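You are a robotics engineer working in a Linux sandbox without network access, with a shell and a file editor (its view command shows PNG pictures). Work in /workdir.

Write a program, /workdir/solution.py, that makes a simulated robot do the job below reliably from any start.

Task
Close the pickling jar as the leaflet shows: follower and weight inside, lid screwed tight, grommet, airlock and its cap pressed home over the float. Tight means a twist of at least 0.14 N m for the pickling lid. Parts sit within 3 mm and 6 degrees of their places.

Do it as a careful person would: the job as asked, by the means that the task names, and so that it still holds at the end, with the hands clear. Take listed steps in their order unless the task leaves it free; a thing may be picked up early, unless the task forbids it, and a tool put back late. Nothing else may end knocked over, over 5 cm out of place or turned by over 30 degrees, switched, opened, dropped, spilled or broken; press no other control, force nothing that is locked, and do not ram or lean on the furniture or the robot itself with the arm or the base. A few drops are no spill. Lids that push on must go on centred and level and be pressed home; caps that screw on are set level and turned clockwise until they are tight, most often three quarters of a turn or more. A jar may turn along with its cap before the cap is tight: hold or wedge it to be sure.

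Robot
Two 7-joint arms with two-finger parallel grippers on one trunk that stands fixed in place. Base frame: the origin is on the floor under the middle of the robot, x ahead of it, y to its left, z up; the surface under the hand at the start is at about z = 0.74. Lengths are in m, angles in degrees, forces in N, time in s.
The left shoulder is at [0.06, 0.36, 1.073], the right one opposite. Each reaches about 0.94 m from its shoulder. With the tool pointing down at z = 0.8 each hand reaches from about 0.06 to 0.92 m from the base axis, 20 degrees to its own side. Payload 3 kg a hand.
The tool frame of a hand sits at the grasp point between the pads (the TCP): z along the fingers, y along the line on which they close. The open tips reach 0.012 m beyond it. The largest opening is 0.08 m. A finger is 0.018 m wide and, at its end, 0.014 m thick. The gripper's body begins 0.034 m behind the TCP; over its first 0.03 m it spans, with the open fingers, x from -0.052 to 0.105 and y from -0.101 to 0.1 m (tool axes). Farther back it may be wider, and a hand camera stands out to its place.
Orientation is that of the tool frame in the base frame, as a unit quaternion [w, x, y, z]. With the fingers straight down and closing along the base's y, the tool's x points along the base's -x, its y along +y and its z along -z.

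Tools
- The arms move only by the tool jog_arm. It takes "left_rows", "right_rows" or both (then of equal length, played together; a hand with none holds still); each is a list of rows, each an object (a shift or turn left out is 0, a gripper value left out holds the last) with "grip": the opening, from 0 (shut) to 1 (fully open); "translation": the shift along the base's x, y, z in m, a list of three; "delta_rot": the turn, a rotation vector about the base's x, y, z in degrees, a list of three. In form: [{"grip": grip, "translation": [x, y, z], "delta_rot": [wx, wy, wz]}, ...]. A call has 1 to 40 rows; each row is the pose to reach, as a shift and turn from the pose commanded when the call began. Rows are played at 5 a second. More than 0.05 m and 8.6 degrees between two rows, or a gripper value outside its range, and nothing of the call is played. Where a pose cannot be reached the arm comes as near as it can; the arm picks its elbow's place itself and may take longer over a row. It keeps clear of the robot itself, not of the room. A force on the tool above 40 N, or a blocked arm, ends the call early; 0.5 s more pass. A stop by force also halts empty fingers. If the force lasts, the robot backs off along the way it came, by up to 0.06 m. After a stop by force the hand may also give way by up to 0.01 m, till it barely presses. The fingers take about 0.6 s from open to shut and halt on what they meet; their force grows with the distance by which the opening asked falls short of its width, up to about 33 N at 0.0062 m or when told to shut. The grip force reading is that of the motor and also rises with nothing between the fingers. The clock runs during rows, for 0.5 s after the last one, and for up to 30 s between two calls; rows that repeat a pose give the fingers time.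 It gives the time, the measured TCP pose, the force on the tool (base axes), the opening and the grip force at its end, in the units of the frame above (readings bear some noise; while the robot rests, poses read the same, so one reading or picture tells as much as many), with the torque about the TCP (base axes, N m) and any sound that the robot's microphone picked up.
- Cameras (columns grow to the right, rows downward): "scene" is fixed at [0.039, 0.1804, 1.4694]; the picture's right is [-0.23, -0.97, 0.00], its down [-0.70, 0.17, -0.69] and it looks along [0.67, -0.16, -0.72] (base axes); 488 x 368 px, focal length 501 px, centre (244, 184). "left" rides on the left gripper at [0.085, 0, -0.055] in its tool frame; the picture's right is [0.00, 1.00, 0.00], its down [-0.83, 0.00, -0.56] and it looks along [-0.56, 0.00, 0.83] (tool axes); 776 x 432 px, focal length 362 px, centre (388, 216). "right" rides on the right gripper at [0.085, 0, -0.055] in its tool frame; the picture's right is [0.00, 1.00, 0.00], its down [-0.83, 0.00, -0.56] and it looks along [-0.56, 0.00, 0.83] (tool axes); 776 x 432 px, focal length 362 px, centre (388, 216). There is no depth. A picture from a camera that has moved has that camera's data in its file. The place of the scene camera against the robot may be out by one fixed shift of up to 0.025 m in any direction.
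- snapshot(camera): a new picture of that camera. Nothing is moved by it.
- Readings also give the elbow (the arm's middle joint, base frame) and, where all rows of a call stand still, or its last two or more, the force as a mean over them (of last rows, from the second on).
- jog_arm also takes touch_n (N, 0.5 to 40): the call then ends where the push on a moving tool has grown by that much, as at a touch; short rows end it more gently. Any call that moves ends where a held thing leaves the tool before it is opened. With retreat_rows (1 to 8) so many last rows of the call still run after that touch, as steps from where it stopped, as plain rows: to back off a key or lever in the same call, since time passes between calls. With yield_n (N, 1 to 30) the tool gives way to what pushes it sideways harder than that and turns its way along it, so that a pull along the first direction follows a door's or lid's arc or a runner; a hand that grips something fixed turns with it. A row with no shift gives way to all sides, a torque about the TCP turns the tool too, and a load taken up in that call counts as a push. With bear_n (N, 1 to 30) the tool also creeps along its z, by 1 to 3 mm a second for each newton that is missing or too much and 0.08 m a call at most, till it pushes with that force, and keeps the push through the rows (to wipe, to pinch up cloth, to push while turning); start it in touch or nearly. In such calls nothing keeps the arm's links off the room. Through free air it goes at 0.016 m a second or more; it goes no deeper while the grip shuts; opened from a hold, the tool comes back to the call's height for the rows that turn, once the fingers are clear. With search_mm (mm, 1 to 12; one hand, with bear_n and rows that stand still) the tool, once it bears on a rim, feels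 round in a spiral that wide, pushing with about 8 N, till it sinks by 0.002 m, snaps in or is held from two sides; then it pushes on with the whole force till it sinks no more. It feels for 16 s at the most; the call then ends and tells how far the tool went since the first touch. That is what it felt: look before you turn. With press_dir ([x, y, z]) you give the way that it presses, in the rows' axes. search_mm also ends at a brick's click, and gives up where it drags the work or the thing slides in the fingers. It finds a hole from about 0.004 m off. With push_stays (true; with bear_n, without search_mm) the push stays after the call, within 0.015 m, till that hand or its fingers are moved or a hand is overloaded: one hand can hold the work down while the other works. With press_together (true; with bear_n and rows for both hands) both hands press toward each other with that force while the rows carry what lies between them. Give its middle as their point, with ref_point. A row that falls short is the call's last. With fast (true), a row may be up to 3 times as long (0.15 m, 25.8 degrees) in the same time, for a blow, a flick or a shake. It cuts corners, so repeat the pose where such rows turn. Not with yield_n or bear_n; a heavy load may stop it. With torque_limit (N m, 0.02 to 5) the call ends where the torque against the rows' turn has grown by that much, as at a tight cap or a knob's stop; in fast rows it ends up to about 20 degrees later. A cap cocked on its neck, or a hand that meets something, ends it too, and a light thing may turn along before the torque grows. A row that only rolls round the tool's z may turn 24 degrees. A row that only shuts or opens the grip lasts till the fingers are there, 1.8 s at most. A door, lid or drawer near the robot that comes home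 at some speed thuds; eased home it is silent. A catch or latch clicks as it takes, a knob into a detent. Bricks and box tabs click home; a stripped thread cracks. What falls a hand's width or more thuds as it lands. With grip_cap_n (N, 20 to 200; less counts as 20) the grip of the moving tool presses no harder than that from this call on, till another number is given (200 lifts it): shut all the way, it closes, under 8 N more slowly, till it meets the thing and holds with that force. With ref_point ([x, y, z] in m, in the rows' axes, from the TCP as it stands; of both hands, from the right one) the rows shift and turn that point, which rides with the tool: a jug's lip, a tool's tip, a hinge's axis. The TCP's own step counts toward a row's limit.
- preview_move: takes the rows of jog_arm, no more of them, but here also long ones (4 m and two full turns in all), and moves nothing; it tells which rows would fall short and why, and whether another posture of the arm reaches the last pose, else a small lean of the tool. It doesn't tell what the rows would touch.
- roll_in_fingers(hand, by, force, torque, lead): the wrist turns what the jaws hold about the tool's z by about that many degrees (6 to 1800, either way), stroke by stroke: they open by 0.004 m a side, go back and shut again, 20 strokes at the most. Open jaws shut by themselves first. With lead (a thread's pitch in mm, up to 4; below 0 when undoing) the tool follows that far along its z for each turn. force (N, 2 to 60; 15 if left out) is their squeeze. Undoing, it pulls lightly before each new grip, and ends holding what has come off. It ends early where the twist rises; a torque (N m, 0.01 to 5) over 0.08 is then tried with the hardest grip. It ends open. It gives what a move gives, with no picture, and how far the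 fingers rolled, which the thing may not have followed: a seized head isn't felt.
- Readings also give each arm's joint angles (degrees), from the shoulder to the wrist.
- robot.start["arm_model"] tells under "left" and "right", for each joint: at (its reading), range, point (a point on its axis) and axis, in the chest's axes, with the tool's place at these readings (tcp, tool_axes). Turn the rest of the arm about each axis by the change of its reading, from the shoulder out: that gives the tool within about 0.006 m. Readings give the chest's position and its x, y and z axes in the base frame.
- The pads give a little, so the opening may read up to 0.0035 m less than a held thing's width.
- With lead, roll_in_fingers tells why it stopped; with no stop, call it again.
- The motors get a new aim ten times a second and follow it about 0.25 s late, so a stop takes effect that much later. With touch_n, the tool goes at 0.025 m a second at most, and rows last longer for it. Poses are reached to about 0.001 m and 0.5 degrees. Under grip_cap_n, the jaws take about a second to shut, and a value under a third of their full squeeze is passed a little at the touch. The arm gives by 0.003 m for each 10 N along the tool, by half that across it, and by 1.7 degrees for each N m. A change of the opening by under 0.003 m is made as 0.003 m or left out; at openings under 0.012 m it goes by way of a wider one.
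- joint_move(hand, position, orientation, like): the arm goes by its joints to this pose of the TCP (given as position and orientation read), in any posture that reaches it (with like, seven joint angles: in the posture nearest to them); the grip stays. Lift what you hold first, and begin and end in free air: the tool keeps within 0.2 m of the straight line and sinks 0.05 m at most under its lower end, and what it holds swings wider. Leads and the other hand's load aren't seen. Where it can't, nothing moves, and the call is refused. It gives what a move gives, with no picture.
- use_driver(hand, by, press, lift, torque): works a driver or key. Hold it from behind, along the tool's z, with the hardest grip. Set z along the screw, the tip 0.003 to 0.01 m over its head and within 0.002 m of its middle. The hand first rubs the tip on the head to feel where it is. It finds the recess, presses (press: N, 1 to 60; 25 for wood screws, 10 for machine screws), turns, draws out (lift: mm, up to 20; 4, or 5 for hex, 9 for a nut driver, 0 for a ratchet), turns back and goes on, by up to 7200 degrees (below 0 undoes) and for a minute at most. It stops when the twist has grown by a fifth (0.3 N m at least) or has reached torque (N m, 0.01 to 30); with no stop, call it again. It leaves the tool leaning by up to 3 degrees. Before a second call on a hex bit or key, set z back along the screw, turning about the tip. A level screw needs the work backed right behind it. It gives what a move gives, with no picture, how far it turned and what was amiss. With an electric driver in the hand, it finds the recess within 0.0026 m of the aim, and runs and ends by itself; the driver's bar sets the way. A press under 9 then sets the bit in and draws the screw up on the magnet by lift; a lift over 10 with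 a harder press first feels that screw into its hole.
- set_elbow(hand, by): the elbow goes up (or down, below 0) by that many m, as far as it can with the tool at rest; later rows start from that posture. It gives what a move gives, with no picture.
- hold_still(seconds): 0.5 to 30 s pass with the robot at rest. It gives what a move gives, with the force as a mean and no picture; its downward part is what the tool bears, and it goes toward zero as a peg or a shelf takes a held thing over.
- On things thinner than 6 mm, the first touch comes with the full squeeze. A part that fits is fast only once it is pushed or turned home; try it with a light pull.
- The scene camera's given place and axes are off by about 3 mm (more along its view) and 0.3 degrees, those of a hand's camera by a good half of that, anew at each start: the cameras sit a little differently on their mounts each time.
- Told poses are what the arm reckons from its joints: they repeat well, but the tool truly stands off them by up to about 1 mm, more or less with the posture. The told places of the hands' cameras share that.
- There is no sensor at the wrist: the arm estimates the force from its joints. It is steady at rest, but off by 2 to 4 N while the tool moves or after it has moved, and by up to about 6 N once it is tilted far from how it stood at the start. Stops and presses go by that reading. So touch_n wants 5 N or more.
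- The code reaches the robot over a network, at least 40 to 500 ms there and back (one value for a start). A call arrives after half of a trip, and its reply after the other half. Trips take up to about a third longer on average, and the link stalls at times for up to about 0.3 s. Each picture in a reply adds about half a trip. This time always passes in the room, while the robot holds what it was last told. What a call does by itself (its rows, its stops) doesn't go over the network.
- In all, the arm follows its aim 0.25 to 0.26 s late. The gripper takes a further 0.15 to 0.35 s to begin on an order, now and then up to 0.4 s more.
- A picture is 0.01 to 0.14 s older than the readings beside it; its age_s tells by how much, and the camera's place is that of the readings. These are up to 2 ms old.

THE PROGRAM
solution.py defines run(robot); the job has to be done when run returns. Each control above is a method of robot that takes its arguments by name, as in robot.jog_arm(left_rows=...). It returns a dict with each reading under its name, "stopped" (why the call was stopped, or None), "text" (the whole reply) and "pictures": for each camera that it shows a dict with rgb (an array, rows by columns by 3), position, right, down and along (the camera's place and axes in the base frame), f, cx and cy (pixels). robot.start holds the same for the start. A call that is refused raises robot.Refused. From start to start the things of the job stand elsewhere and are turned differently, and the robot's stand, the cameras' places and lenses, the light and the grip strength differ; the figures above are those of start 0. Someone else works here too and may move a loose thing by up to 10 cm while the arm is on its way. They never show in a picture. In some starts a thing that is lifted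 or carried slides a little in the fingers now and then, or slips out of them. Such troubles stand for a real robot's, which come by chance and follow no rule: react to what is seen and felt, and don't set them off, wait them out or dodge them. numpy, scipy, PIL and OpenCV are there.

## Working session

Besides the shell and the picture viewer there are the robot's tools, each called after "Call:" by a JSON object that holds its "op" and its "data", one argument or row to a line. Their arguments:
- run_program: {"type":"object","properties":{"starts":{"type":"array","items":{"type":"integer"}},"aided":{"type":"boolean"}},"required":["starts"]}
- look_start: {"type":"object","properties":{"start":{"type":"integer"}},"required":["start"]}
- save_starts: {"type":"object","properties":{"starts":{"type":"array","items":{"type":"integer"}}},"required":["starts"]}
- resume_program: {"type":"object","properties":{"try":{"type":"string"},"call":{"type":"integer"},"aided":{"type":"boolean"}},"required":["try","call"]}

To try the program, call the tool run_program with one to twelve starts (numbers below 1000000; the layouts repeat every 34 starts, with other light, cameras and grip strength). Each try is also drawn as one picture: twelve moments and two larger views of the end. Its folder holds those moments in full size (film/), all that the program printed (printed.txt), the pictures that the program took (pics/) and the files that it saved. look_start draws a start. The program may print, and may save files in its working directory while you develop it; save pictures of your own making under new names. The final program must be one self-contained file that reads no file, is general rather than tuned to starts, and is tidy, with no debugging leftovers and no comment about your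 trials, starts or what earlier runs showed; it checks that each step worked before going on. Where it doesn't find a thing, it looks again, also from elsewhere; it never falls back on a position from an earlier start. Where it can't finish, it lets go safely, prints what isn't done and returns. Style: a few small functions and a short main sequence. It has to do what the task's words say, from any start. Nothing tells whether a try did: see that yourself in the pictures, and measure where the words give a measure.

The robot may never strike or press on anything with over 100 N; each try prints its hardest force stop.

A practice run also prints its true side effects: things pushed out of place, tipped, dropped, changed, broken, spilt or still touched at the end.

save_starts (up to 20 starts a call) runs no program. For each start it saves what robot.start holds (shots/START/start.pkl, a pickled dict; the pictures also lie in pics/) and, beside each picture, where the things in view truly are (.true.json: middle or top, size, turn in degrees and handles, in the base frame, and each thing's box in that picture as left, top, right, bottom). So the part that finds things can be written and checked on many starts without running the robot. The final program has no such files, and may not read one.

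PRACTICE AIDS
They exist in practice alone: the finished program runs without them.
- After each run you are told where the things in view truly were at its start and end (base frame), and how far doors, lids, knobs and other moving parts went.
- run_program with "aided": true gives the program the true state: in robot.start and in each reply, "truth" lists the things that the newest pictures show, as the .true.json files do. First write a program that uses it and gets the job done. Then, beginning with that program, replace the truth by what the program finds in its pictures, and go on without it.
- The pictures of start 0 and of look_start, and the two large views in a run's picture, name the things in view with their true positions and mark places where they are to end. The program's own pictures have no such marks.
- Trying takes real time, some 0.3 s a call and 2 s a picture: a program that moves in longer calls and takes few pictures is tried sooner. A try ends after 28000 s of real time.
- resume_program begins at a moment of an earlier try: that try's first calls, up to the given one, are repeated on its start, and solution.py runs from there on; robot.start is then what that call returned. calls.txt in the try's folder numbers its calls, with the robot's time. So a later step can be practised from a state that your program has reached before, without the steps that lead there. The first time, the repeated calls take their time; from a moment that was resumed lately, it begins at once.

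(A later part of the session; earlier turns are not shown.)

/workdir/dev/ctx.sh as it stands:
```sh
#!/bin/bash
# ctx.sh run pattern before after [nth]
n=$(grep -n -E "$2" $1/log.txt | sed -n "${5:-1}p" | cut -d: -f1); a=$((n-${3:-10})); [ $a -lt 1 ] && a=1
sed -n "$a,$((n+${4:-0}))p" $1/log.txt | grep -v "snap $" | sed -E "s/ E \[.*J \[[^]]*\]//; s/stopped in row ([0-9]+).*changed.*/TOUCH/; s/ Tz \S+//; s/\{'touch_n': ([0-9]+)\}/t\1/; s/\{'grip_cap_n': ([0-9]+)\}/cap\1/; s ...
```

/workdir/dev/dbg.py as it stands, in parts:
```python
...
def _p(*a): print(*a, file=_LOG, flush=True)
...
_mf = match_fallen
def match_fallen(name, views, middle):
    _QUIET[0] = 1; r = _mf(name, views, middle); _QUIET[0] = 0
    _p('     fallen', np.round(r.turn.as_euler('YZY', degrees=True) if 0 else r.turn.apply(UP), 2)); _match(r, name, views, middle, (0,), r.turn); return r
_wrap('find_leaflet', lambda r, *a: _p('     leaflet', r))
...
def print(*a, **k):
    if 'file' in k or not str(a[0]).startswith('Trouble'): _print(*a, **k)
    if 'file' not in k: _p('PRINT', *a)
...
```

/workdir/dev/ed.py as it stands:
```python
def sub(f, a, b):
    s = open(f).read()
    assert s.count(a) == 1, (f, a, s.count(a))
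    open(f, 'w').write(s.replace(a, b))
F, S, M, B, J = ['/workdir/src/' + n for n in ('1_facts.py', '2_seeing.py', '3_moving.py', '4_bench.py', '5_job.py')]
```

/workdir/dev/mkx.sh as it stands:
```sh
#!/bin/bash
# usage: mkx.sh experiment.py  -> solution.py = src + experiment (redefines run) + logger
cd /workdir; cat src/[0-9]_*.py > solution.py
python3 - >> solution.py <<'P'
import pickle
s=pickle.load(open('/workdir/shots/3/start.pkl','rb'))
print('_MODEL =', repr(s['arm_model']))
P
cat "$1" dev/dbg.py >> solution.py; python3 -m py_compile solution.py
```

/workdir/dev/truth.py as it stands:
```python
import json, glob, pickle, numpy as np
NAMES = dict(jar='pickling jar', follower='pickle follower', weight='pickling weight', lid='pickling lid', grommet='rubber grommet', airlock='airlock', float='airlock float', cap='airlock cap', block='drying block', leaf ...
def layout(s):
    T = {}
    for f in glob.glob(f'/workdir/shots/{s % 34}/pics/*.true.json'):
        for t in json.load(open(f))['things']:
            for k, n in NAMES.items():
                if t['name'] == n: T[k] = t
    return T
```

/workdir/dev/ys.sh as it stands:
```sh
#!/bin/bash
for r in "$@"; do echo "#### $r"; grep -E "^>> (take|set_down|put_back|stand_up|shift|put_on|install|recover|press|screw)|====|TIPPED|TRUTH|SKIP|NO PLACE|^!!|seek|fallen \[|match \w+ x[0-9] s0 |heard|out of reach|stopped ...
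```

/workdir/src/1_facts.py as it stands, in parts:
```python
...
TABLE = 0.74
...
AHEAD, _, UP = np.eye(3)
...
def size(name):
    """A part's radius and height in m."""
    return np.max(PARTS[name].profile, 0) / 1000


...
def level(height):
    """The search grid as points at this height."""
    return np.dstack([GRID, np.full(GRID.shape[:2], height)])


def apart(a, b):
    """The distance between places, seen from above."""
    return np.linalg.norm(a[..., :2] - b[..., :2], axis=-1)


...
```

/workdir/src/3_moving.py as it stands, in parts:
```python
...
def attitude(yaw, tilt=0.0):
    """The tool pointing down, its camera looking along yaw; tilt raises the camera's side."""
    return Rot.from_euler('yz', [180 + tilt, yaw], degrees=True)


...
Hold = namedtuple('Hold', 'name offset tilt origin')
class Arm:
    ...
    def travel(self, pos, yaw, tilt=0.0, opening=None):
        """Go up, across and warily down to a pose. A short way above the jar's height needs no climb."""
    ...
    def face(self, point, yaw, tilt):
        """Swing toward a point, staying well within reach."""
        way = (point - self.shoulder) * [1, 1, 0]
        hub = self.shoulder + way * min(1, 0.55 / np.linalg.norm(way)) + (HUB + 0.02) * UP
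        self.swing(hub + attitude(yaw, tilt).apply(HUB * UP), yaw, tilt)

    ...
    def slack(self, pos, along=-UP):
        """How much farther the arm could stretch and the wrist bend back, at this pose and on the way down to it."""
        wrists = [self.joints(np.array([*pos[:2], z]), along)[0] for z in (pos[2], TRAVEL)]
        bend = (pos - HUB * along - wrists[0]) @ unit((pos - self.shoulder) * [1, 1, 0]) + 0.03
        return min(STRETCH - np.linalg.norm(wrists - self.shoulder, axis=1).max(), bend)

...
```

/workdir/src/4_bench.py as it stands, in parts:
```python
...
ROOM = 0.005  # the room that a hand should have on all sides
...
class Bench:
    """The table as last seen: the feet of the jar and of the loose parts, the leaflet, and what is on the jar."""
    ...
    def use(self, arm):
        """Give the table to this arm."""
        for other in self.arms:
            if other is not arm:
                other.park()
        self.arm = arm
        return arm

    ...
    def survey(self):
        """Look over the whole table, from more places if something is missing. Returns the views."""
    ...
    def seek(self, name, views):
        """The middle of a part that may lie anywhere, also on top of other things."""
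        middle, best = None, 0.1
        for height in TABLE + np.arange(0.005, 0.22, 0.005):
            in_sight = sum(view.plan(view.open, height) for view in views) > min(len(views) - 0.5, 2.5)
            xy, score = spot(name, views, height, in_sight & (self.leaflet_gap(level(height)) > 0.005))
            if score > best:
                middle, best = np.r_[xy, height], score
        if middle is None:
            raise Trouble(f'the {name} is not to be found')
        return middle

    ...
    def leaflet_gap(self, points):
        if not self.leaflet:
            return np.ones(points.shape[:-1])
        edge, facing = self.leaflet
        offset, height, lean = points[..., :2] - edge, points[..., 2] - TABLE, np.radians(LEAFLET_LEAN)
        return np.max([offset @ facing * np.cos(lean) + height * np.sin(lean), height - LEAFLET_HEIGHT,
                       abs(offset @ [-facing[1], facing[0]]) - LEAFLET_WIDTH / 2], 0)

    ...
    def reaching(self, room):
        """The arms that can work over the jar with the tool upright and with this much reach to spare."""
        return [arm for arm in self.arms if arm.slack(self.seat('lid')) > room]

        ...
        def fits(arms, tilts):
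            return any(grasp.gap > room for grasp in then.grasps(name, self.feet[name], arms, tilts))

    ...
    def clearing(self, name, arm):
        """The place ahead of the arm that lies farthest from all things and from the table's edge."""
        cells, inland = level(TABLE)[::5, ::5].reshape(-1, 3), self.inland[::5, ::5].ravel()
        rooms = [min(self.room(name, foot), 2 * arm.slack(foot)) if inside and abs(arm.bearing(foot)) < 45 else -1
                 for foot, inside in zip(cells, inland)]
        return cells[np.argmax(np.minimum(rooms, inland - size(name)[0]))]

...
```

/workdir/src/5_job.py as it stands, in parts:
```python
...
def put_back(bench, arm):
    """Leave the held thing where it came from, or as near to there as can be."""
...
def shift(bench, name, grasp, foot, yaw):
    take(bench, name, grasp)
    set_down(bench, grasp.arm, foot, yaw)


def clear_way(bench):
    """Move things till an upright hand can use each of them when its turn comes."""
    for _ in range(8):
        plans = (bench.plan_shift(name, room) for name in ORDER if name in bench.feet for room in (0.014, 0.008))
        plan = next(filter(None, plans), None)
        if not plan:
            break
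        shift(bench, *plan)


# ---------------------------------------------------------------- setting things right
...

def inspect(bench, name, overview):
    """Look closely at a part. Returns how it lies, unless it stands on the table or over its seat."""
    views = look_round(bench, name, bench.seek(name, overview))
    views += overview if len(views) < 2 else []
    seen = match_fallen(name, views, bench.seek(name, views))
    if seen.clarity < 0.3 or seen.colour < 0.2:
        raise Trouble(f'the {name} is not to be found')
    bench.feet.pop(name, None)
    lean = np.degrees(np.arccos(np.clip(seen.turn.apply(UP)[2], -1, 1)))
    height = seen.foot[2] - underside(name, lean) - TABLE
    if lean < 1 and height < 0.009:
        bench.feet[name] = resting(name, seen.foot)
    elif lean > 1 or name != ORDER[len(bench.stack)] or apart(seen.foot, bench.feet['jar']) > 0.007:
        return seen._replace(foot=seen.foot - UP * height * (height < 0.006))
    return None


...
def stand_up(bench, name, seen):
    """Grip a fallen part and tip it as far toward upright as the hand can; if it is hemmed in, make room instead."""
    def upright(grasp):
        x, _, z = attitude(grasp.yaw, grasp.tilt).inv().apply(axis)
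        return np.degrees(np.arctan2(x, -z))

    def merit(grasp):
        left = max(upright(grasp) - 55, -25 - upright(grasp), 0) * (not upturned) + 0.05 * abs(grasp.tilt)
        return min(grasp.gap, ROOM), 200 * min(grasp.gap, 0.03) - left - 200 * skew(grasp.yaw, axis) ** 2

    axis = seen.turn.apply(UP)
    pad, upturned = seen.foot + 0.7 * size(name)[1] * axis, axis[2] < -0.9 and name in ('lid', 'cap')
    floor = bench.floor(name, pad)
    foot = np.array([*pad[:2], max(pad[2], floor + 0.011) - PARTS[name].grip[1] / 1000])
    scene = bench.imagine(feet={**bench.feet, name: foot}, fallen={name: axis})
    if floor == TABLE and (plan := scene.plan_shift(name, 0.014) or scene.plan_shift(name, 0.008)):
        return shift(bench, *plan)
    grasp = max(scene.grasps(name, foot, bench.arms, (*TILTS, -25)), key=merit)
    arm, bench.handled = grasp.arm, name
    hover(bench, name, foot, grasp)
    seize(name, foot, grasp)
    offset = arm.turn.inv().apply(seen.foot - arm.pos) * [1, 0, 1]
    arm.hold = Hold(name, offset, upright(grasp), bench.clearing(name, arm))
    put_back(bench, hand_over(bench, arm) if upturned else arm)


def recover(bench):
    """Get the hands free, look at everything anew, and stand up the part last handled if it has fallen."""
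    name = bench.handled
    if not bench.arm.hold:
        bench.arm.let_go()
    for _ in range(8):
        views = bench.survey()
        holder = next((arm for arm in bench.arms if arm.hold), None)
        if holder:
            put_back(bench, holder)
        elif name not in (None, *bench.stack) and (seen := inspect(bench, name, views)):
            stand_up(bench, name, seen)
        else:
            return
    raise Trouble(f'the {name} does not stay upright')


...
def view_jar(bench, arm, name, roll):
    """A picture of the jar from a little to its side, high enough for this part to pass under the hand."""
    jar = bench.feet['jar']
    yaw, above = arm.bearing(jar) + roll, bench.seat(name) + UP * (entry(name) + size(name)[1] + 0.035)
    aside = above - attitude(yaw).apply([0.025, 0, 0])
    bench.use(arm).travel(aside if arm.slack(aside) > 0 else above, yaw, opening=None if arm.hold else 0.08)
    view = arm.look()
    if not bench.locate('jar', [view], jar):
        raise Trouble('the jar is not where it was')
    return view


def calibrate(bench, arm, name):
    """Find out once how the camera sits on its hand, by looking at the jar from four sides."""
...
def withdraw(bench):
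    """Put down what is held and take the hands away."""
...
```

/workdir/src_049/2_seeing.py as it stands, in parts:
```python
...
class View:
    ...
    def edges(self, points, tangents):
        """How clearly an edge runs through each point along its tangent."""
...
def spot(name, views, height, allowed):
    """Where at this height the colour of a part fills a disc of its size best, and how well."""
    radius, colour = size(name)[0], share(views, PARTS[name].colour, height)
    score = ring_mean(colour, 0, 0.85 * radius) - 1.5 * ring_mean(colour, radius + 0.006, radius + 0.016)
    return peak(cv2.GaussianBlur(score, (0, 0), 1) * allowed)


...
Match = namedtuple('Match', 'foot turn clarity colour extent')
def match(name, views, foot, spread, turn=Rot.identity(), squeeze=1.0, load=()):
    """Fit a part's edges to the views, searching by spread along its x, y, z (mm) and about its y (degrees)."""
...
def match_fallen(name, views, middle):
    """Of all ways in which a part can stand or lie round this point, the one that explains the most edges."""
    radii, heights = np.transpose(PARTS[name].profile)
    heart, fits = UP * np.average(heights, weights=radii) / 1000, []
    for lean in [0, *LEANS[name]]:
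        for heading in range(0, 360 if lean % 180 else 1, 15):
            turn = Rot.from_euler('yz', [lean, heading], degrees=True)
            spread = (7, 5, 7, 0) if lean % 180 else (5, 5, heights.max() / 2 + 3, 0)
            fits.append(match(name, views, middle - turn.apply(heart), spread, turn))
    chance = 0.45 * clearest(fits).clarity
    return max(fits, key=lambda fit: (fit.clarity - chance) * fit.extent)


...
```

```bash
cd /workdir; grep -l "leant" runs/0{37,38,39,40,42,49}_*/log.txt; python3 - <<'E'
import re,glob
out=[]
for f in glob.glob('/workdir/runs/04[0289]_*/log.txt'):
    ey=[];ty=[];ly=[]
    for l in open(f):
        m=re.match(r'#\d+ [\d.]+ ([lr]) \[([^]]*)\].* E \[([^]]*)\]',l)
        if m:
            e=eval(m[3]);p=eval(m[2])
            if m[1]=='r': ey.append(e[1]);ty.append(p[1])
            else: ly.append(e[1])
    out.append((min(ey),min(ty),max(ly),f.split('/')[-2]))
for o in sorted(out)[:8]: print(o)
print(max(o[2] for o in out))
E
rm -r src; cp -r src_049 src; sed -n '/def placing/,/return foot/p' src/3_moving.py; dev/ys.sh runs/048_start5 runs/048_start20 | head -70
```

```text
(-0.6, -0.4206, 0.36, '042_start5')
(-0.6, -0.4206, 0.39, '048_start5')
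(-0.56, -0.42, 0.35, '040_start27')
(-0.54, -0.42, 0.38, '048_start4')
(-0.53, -0.4202, 0.35, '048_start1')
(-0.52, -0.4205, 0.49, '048_start7')
(-0.51, -0.4206, 0.34, '042_start24')
(-0.51, -0.4204, 0.34, '049_start126')
0.5
    def placing(self, foot, yaw):
        """The pose in which the held thing stands at this foot, as upright as the hand can tilt over a table."""
        name, offset, upright, _ = self.hold
        for tilt in np.linspace(upright, 0, 100):
            pos = UP * underside(name, upright - tilt) - attitude(yaw, tilt).apply(offset)
            if pos[2] + attitude(yaw, tilt).apply(HAND)[:, 2].min() > 0.002:
                break
        return foot + pos, yaw, tilt
#### runs/048_start5
>> recover
==== CASE lid 2
>> stand_up lid
>> put_back
>> set_down
#69 135.8 l [0.705, -0.0207, 0.777] yaw -156.5 tilt 65.3,-0.1 STOP the force on the tool changed 
 seek lid x7 [ 0.717 -0.011 0.765] truth [0.708, -0.009, 0.771] tilt 90
 seek lid x4 [ 0.711 -0.005 0.78 ] truth [0.708, -0.009, 0.771] tilt 90
 fallen [-0.97 -0.26 0. ]
 match lid x4 s0 [ 0.7189 -0.0048 0.7726] clar 0.34 col 0.78 | truth err [0.2 1.3 1.6] tilt 90
!! TROUBLE inspect the lid is not to be found
==== FAILED lid the lid is not to be found [0.708, -0.009, 0.771] tilt 90
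>> recover
 seek lid x7 [ 0.714 -0.008 0.77 ] truth [0.708, -0.009, 0.771] tilt 90
 seek lid x4 [ 0.711 -0.008 0.78 ] truth [0.708, -0.009, 0.771] tilt 90
 fallen [-0.97 -0.26 0. ]
 match lid x4 s0 [ 0.7187 -0.005 0.7726] clar 0.34 col 0.79 | truth err [0. 1.1 1.6] tilt 90
!! TROUBLE inspect the lid is not to be found
#### runs/048_start20
>> recover
==== CASE cap 2
>> stand_up cap
>> put_back
>> set_down
#68 138.3 l [0.4014, -0.052, 0.7699] yaw -148.9 tilt 61.7,0.0 STOP the force on the tool changed 
 seek cap x4 [ 0.504 -0.191 0.79 ] truth [0.407, -0.044, 0.761] tilt 90
 seek cap x4 [ 0.408 -0.044 0.765] truth [0.407, -0.044, 0.761] tilt 90
 fallen [-0.87 -0.5 0. ]
 match cap x4 s0 [ 0.412 -0.0402 0.7598] clar 0.81 col 0.53 | truth err [-0.4 0.6 -1.2] tilt 90
>> stand_up cap
>> put_back
>> set_down
==== TIPPED
>> recover
 seek cap x4 [ 0.402 -0.05 0.75 ] truth [0.404, -0.05, 0.746] tilt 180
 seek cap x4 [ 0.405 -0.05 0.75 ] truth [0.404, -0.05, 0.746] tilt 180
 fallen [ 0. 0. -1.]
 match cap x4 s0 [ 0.4041 -0.0503 0.7524] clar 1.42 col 0.90 | truth err [ 0.1 -0.3 0.2] tilt 180
>> stand_up cap
>> put_back
>> set_down
#202 466.6 l [0.4018, -0.0517, 0.7685] yaw -149.3 tilt 60.9,0.2 STOP the force on the tool changed 
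 seek cap x4 [ 0.504 -0.191 0.79 ] truth [0.408, -0.043, 0.761] tilt 90
 seek cap x4 [ 0.408 -0.044 0.765] truth [0.408, -0.043, 0.761] tilt 90
 fallen [-0.87 -0.5 0. ]
 match cap x4 s0 [ 0.4127 -0.0398 0.7595] clar 0.80 col 0.58 | truth err [-0.7 0.1 -1.5] tilt 90
>> stand_up cap
>> put_back
>> set_down
 seek cap x4 [ 0.405 -0.05 0.75 ] truth [0.406, -0.049, 0.746] tilt 180
 fallen [ 0. 0. -1.]
 match cap x4 s0 [ 0.4055 -0.0494 0.7526] clar 1.43 col 0.91 | truth err [-0.5 -0.4 0.4] tilt 180
>> stand_up cap
>> put_back
>> set_down
#334 811.5 l [0.4008, -0.0524, 0.7688] yaw -148.9 tilt 61.2,0.2 STOP the force on the tool changed 
 seek cap x4 [ 0.504 -0.191 0.79 ] truth [0.412, -0.048, 0.761] tilt 90
 seek cap x4 [ 0.411 -0.047 0.765] truth [0.412, -0.048, 0.761] tilt 90
 fallen [-0.87 -0.5 0. ]
 match cap x4 s0 [ 0.4166 -0.044 0.7596] clar 0.73 col 0.60 | truth err [-0.8 0.8 -1.4] tilt 90
>> stand_up cap
>> put_back
>> set_down
 seek cap x4 [ 0.405 -0.05 0.75 ] truth [0.406, -0.049, 0.746] tilt 180
 fallen [ 0. 0. -1.]
 match cap x4 s0 [ 0.4055 -0.0494 0.7525] clar 1.41 col 0.90 | truth err [-0.5 -0.4 0.2] tilt 180
>> stand_up cap
>> put_back
>> set_down
```

```bash
cd /workdir; python3 - <<'E'
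import re,glob
for f in sorted(glob.glob('/workdir/runs/04[029]_*/log.txt')):
    step='';prev=None;res=[];lf=None
    for l in open(f):
        if l.startswith('>>'): step=l[3:].split(' gap')[0].strip()
        if 'leaflet (' in l and lf is None: lf=re.findall(r'[-\d.]+',l)[:2]
        m=re.match(r'#(\d+) [\d.]+ r \[([^]]*)\].* E \[([^]]*)\] J (\[[^]]*\])',l)
        if m:
            e=eval(m[3])
            if e[1]<-0.43: res.append((e[1],m[1],step,m[2],m[4],e))
    if res: print(f.split('/')[-2],'leaflet',lf,len(res),sorted({r[2] for r in res}),min(res))
E
dev/ctx.sh runs/042_start5 ">> screw" 1 3 | cut -c1-100; grep -E "^#|^>>" runs/042_start5/log.txt | awk '/>> (screw|calibrate)/{f=1} f' | grep -E " r \[|^>>" | sed -E 's/ F \[.* E / E /' | cut -c1-140 | head -60
```

```text
040_start27 leaflet ['0.63', '-0.239'] 4 ['calibrate follower'] (-0.56, '59', 'calibrate follower', '0.4961, -0.1587, 1.0945', '[-64, 61, 112, 124, -54, 90, -148]', (0.24, -0.56, 1.25))
040_start30 leaflet ['0.489', '-0.272'] 3 ['calibrate follower', 'take follower'] (-0.48, '59', 'take follower', '0.6346, -0.1421, 1.0938', '[-45, 53, 93, 98, -53, 87, -157]', (0.29, -0.48, 1.27))
040_start33 leaflet ['0.606', '-0.161'] 1 ['take follower'] (-0.44, '104', 'take follower', '0.6009, -0.055, 1.0933', '[-35, 56, 94, 96, -56, 90, -157]', (0.32, -0.44, 1.25))
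042_start14 leaflet ['0.564', '-0.194'] 1 ['set_down'] (-0.45, '128', 'set_down', '0.3163, 0.0016, 1.0956', '[77, -30, -20, 148, -26, 44, 38]', (0.07, -0.45, 1.39))
042_start15 leaflet ['0.621', '-0.179'] 1 ['calibrate follower'] (-0.45, '32', 'calibrate follower', '0.5749, -0.0424, 1.0933', '[-36, 58, 97, 100, -58, 91, -155]', (0.32, -0.45, 1.25))
042_start24 leaflet ['0.696', '-0.275'] 3 ['calibrate follower'] (-0.51, '114', 'calibrate follower', '0.5748, -0.13, 1.0942', '[-51, 57, 102, 109, -55, 89, -153]', (0.28, -0.51, 1.26))
042_start31 leaflet ['0.633', '-0.317'] 1 ['take follower'] (-0.48, '131', 'take follower', '0.4011, -0.1034, 1.0951', '[-95, 31, 137, 138, -22, 68, -170]', (0.11, -0.48, 1.38))
042_start5 leaflet ['0.504', '-0.341'] 5 ['calibrate follower'] (-0.6, '33', 'calibrate follower', '0.4757, -0.2299, 1.0955', '[-80, 62, 118, 132, -51, 89, -147]', (0.18, -0.6, 1.26))
049_start101 leaflet ['0.603', '-0.158'] 1 ['take weight'] (-0.44, '47', 'take weight', '0.6031, -0.0534, 1.0932', '[-34, 56, 94, 95, -56, 90, -157]', (0.32, -0.44, 1.25))
049_start108 leaflet ['0.534', '-0.32'] 2 ['take grommet', 'take lid'] (-0.44, '160', 'take lid', '0.4163, -0.1983, 1.0949', '[44, -30, -18, 144, -10, 66, -181]', (0.01, -0.44, 1.39))
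049_start115 leaflet ['0.729', '-0.329'] 4 ['calibrate follower', 'take jar'] (-0.51, '32', 'take jar', '0.6135, -0.1759, 1.093', '[-54, 53, 97, 105, -53, 86, -155]', (0.27, -0.51, 1.27))
049_start126 leaflet ['0.69', '-0.272'] 3 ['calibrate follower', 'take grommet'] (-0.51, '48', 'take grommet', '0.5742, -0.1285, 1.0942', '[-51, 56, 101, 108, -54, 89, -153]', (0.28, -0.51, 1.26))
049_start131 leaflet ['0.645', '-0.281'] 3 ['calibrate follower', 'take follower'] (-0.49, '33', 'take follower', '0.621, -0.1467, 1.0935', '[-48, 52, 95, 101, -53, 87, -156]', (0.29, -0.49, 1.27))
 match lid x2 s7 [ 0.5536 -0.2023 0.8734] d [ 0.2 -0.1 -0.1] clar 0.88 col 0.89 | err [-0.4 -0.3 0.5
>> screw lid
#142 267.0 r [0.5538, -0.2028, 0.9367] yaw -153.4 tilt 0.1,-0.1 F [1.4, -1.5, 1.1] w 0.0798 g 0.0 
#143 268.3 r [0.5534, -0.2021, 0.9191] yaw -153.5 tilt 0.0,-0.1 F [2.0, -1.8, -1.4] w 0.0798 g 0.0 t
#144 269.7 r [0.5536, -0.2025, 0.9013] yaw -153.0 tilt 0.0,0.4 F [2.3, 0.0, -0.2] w 0.0798 g 0.0 t7
>> calibrate follower
#19 32.9 r [0.5578, -0.2275, 1.0307] yaw -81.4 tilt 0.0,-0.2 E [0.12, -0.31, 1.39] J [-51, -7, 65, 128, 7, 55, 91] 
#20 36.9 r [0.5577, -0.2292, 0.9443] yaw -81.2 tilt 0.1,0.2 E [0.18, -0.38, 1.38] J [-49, 11, 64, 133, -14, 43, 106] {'touch_n': 15}
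#23 41.9 r [0.5769, -0.1964, 0.9452] yaw 14.6 tilt 0.1,0.0 E [0.23, -0.45, 1.34] J [-54, 29, 74, 126, -37, 52, 28] 
#26 47.0 r [0.5463, -0.1792, 0.9456] yaw 110.9 tilt -0.2,-0.1 E [0.25, -0.52, 1.29] J [-61, 46, 86, 128, -54, 62, -54] 
#29 52.1 r [0.5332, -0.2118, 0.9451] yaw -153.2 tilt 0.2,0.1 E [0.24, -0.58, 1.23] J [-68, 61, 93, 131, -66, 73, -146] 
>> calibrate follower
#32 55.1 r [0.5328, -0.212, 1.0301] yaw -153.4 tilt 0.1,0.0 E [0.22, -0.58, 1.25] J [-70, 60, 104, 127, -58, 82, -148] 
#33 56.4 r [0.4757, -0.2299, 1.0955] yaw -153.5 tilt 0.4,-0.0 E [0.18, -0.6, 1.26] J [-80, 62, 118, 132, -51, 89, -147] 
#34 61.2 r [0.2496, -0.4206, 1.3028] yaw -0.0 tilt 0.0,0.0 E [-0.16, -0.29, 1.31] J [-17, -58, 0, 130, 0, 109, -17] SWING
>> put_on follower
>> take follower gap 29 left yaw -54 tilt 0
>> line_up follower
>> drop_in
>> find_on_jar follower
>> install weight
>> put_on weight
>> take weight gap 39 right yaw 42 tilt 0
#82 153.8 r [0.5921, -0.2195, 1.0924] yaw 41.5 tilt -0.0,-0.3 E [0.14, -0.34, 1.39] J [12, -1, 3, 116, 0, 64, -27] SWING
#83 155.5 r [0.7241, -0.1841, 1.0305] yaw 41.9 tilt 0.0,0.5 E [0.27, -0.31, 1.32] J [14, 27, 0, 87, 0, 66, -27] 
#84 165.0 r [0.7248, -0.1845, 0.81] yaw 41.9 tilt -0.1,-0.1 E [0.33, -0.29, 1.24] J [14, 44, 1, 94, -1, 42, -26] {'touch_n': 15}
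#87 168.4 r [0.7251, -0.1824, 0.771] yaw 41.9 tilt -0.1,-0.1 E [0.34, -0.29, 1.22] J [14, 48, 1, 92, -1, 40, -26] {'touch_n': 7}
#88 169.4 r [0.7251, -0.1831, 0.766] yaw 41.9 tilt -0.1,-0.1 E [0.34, -0.29, 1.22] J [14, 49, 1, 92, -1, 39, -26] {'touch_n': 7}
#89 170.2 r [0.7249, -0.1822, 0.7621] yaw 41.9 tilt 0.4,0.0 E [0.34, -0.29, 1.21] J [14, 50, 1, 91, -1, 40, -26] {'touch_n': 7}
#90 171.1 r [0.7249, -0.1832, 0.7593] yaw 41.3 tilt -0.2,0.3 E [0.35, -0.29, 1.21] J [14, 50, 1, 91, -1, 39, -26] {'touch_n': 7}
#91 173.0 r [0.7248, -0.183, 0.7593] yaw 41.4 tilt -0.3,0.2 E [0.35, -0.29, 1.21] J [14, 50, 1, 91, -1, 39, -26] {'grip_cap_n': 20}
#92 174.0 r [0.725, -0.1832, 0.7742] yaw 41.4 tilt -0.0,-0.3 E [0.34, -0.29, 1.22] J [14, 48, 1, 92, -1, 40, -26] 
>> line_up weight
#93 176.4 r [0.7249, -0.1831, 1.03] yaw 41.3 tilt -0.2,0.3 E [0.27, -0.31, 1.32] J [13, 27, 2, 87, -1, 66, -26] 
#94 178.8 r [0.5462, -0.1792, 1.0302] yaw 107.7 tilt 0.3,-0.1 E [0.12, -0.33, 1.39] J [10, -2, 10, 128, 0, 54, -87] 
#95 183.3 r [0.5463, -0.1792, 0.9331] yaw 107.9 tilt -0.1,-0.1 E [0.17, -0.32, 1.38] J [10, 7, 10, 133, -2, 41, -86] {'touch_n': 15}
>> drop_in
#98 187.9 r [0.5532, -0.2029, 0.9175] yaw 107.9 tilt -0.1,-0.1 E [0.18, -0.33, 1.37] J [9, 8, 9, 134, -2, 38, -89] {'touch_n': 7}
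#99 189.0 r [0.5535, -0.2024, 0.9069] yaw 108.0 tilt -0.1,0.3 E [0.19, -0.33, 1.37] J [9, 10, 9, 133, -2, 38, -89] {'touch_n': 7}
#100 190.0 r [0.5532, -0.2029, 0.8992] yaw 107.8 tilt -0.1,-0.1 E [0.19, -0.33, 1.37] J [9, 10, 9, 134, -2, 36, -88] {'touch_n': 7}
#101 190.8 r [0.553, -0.2028, 0.8951] yaw 108.0 tilt 0.3,-0.1 E [0.2, -0.33, 1.37] J [9, 11, 8, 134, -4, 35, -88] {'touch_n': 7}
#102 192.1 r [0.5531, -0.2029, 0.8951] yaw 108.0 tilt 0.3,-0.1 E [0.2, -0.33, 1.37] J [9, 11, 8, 134, -4, 35, -88] {'grip_cap_n': 200}
#103 193.7 r [0.553, -0.2033, 0.9304] yaw 108.0 tilt 0.3,-0.1 E [0.17, -0.33, 1.38] J [9, 7, 9, 133, -2, 40, -89] 
>> find_on_jar weight
#104 196.8 r [0.5779, -0.1939, 0.9326] yaw 17.6 tilt -0.2,-0.0 E [0.19, -0.32, 1.37] J [15, 10, 2, 128, -1, 42, 1] 
#107 202.0 r [0.5467, -0.178, 0.9325] yaw 107.8 tilt 0.1,0.2 E [0.17, -0.32, 1.38] J [10, 7, 11, 132, -2, 41, -86] 
>> install lid
>> put_on lid
>> take lid gap 49 right yaw 52 tilt 0
#110 207.3 r [0.5463, -0.1784, 1.0299] yaw 108.0 tilt 0.2,-0.1 E [0.12, -0.33, 1.39] J [9, -2, 11, 128, 0, 54, -88] 
#111 208.5 r [0.4903, -0.1984, 1.0947] yaw 108.1 tilt 0.2,-0.1 E [0.05, -0.35, 1.4] J [13, -16, 7, 133, 2, 63, -89] 
#112 211.3 r [0.3763, 0.0492, 1.093] yaw 52.1 tilt -0.3,0.0 E [0.09, -0.32, 1.4] J [49, -6, 3, 123, 0, 63, 0] SWING
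#113 212.5 r [0.3768, 0.0487, 1.0297] yaw 52.2 tilt 0.3,-0.1 E [0.1, -0.31, 1.39] J [49, -2, 3, 128, 0, 55, 0] 
#114 222.0 r [0.3769, 0.0485, 0.8055] yaw 52.5 tilt 0.2,0.2 E [0.19, -0.21, 1.33] J [50, 23, 2, 133, -1, 24, 0] {'touch_n': 15}
#117 225.5 r [0.3783, 0.0494, 0.7678] yaw 52.5 tilt -0.3,-0.2 E [0.2, -0.19, 1.31] J [51, 29, 1, 132, -2, 19, 1] {'touch_n': 7}
#118 226.4 r [0.3782, 0.0494, 0.7608] yaw 52.2 tilt 0.2,0.2 E [0.2, -0.18, 1.3] J [50, 30, 2, 131, -2, 19, 1] {'touch_n': 7}
#119 227.2 r [0.3788, 0.0498, 0.7582] yaw 52.2 tilt -0.4,-0.0 E [0.21, -0.18, 1.3] J [51, 30, 1, 131, -2, 18, 1] {'touch_n': 7}
#120 228.0 r [0.3787, 0.0492, 0.7553] yaw 52.2 tilt 0.4,-0.2 E [0.21, -0.18, 1.3] J [51, 31, 1, 131, -2, 19, 2] {'touch_n': 7}
#121 229.8 r [0.3788, 0.0492, 0.7553] yaw 52.2 tilt 0.4,-0.2 E [0.21, -0.18, 1.3] J [51, 31, 1, 131, -2, 19, 2] {'grip_cap_n': 200}
#122 230.8 r [0.3789, 0.0492, 0.771] yaw 52.2 tilt 0.2,0.2 E [0.2, -0.19, 1.31] J [50, 28, 2, 132, -2, 20, 1] 
>> line_up lid
#123 233.2 r [0.3786, 0.0486, 1.0295] yaw 52.2 tilt 0.5,-0.2 E [0.1, -0.3, 1.39] J [48, -2, 4, 128, 0, 55, 0] 
#124 235.7 r [0.5469, -0.1782, 1.0301] yaw 107.2 tilt -0.2,0.3 E [0.13, -0.34, 1.39] J [34, -2, -14, 127, 0, 55, -87] 
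#125 240.0 r [0.547, -0.1774, 0.9374] yaw 108.1 tilt -0.2,-0.3 E [0.17, -0.31, 1.38] J [33, 6, -13, 133, 2, 41, -89] {'touch_n': 15}
>> feel_in
```

```bash
cd /workdir; PYTHONPATH=dev python3 - <<'E'
from ed import *
sub(J,'''    bench.use(arm).travel(aside if arm.slack(aside) > 0 else above, yaw, opening=None if arm.hold else 0.08)
''','''    if apart(bench.use(arm).pos, jar) > 0.1 and not arm.hold:
        arm.face(jar, yaw, 0)
    arm.travel(aside if arm.slack(aside) > 0 else above, yaw, opening=None if arm.hold else 0.08)
''')
sub(M,'''        """The pose in which the held thing stands at this foot, as upright as the hand can tilt over a table."""
        name, offset, upright, _ = self.hold
        for tilt in np.linspace(upright, 0, 100):
''','''        """The pose in which the held thing is at this foot: as upright as the hand can tilt, or on edge if upturned."""
        name, offset, upright, _ = self.hold
        for tilt in np.linspace(upright - np.sign(upright) * (92 if abs(upright) > 140 else 0), 0, 100):
''')
sub(S,'''def match_fallen(name, views, middle):
    """Of all ways in which a part can stand or lie round this point, the one that explains the most edges."""
''','''def match_fallen(name, views, middle, last_axis):
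    """Of all ways in which a part can stand or lie round this point, the one that explains the most edges."""
''')
sub(S,'''            fits.append(match(name, views, middle - turn.apply(heart), spread, turn))
''','''            if turn.apply(UP)[:2] @ last_axis[:2] > -0.6:  # left on edge, it doesn't turn about by itself
                fits.append(match(name, views, middle - turn.apply(heart), spread, turn))
''')
sub(B,'''            xy, score = spot(name, views, height, in_sight & (self.leaflet_gap(level(height)) > 0.005))
''','''            no_picture = self.leaflet_gap(level(height)) > min(0.7 * (height - TABLE), 0.04)
            xy, score = spot(name, views, height, in_sight & no_picture)
''')
sub(J,'''def inspect(bench, name, overview):''','''def inspect(bench, name, overview, last_axis):''')
sub(J,'''match_fallen(name, views, bench.seek(name, views))
    if seen.clarity < 0.3 or''','''match_fallen(name, views, bench.seek(name, views), last_axis)
    if seen.clarity < 0.25 or''')
sub(J,'''    """Grip a fallen part and tip it as far toward upright as the hand can; if it is hemmed in, make room instead."""
''','''    """Grip a fallen part and tip it toward upright; if it is hemmed in, make room instead. Returns its new axis."""
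''')
sub(J,'''        return shift(bench, *plan)
    grasp = max(''','''        shift(bench, *plan)
        return UP
    grasp = max(''')
sub(J,'''    arm.hold = Hold(name, offset, upright(grasp), bench.clearing(name, arm))
    put_back(bench, arm)
''','''    arm.hold = Hold(name, offset, upright(grasp), bench.clearing(name, arm))
    put_back(bench, arm)
    return (arm.turn * attitude(0, upright(grasp)).inv()).apply(UP)
''')
sub(J,'''    name = bench.handled
''','''    name, axis = bench.handled, UP
''')
sub(J,'''(seen := inspect(bench, name, views)):
            stand_up(bench, name, seen)''','''(seen := inspect(bench, name, views, axis)):
            axis = stand_up(bench, name, seen)''')
E
sed -i 's/^def match_fallen(name, views, middle):/def match_fallen(name, views, middle, last):/; s/r = _mf(name, views, middle);/r = _mf(name, views, middle, last);/' dev/dbg.py
cat > dev/x34.py <<'E'


def flipped(name, seen):
    return seen._replace(foot=seen.foot + seen.turn.apply(UP * size(name)[1]), turn=seen.turn * Rot.from_euler('y', 180, degrees=True))


def run(robot):
    """Experiment: turn a part over with the program's own moves, then have it set right."""
    bench = Bench(robot)
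    recover(bench)
    for arm in bench.reaching(ROOM): calibrate(bench, arm, 'follower')
    k = int(round(robot.start['truth'][0]['centre'][0] * 1000))
    for name in [('lid', 'cap', 'lid', 'float', 'lid', 'grommet')[k % 6]]:
        try:
            _p('==== CASE', name)
            axis = -UP
            for _ in range(4):
                seen = inspect(bench, name, bench.survey(), -axis) or Match(bench.feet.pop(name), Rot.identity(), 1, 1, 1)
                if seen.turn.apply(UP)[2] < -0.9: break
                axis = stand_up(bench, name, flipped(name, seen))
            _p('==== TIPPED', _T.get(name))
            bench.handled = name
            recover(bench)
            _p('==== RESULT', name, _T.get(name))
        except Trouble as t:
            _p('==== FAILED', name, t, _T.get(name))
            try:
                recover(bench); _p('==== RESULT', name, _T.get(name))
            except Trouble: break
    withdraw(bench)
E
awk 'length>120{print FILENAME": "FNR}' src/*.py; dev/mkx.sh dev/x34.py; cd dev; python3 - <<'E'
from lib import *
for s in range(34): print(s, ('lid', 'cap', 'lid', 'float', 'lid', 'grommet')[int(round(layout(s)['jar']['centre'][0]*1000))%6], end='; ')
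E
```

```text
0 lid; 1 lid; 2 float; 3 grommet; 4 lid; 5 float; 6 cap; 7 lid; 8 lid; 9 lid; 10 lid; 11 float; 12 lid; 13 cap; 14 grommet; 15 lid; 16 float; 17 lid; 18 cap; 19 lid; 20 lid; 21 lid; 22 float; 23 cap; 24 lid; 25 float; 26 lid; 27 lid; 28 lid; 29 cap; 30 grommet; 31 lid; 32 cap; 33 lid; 
```

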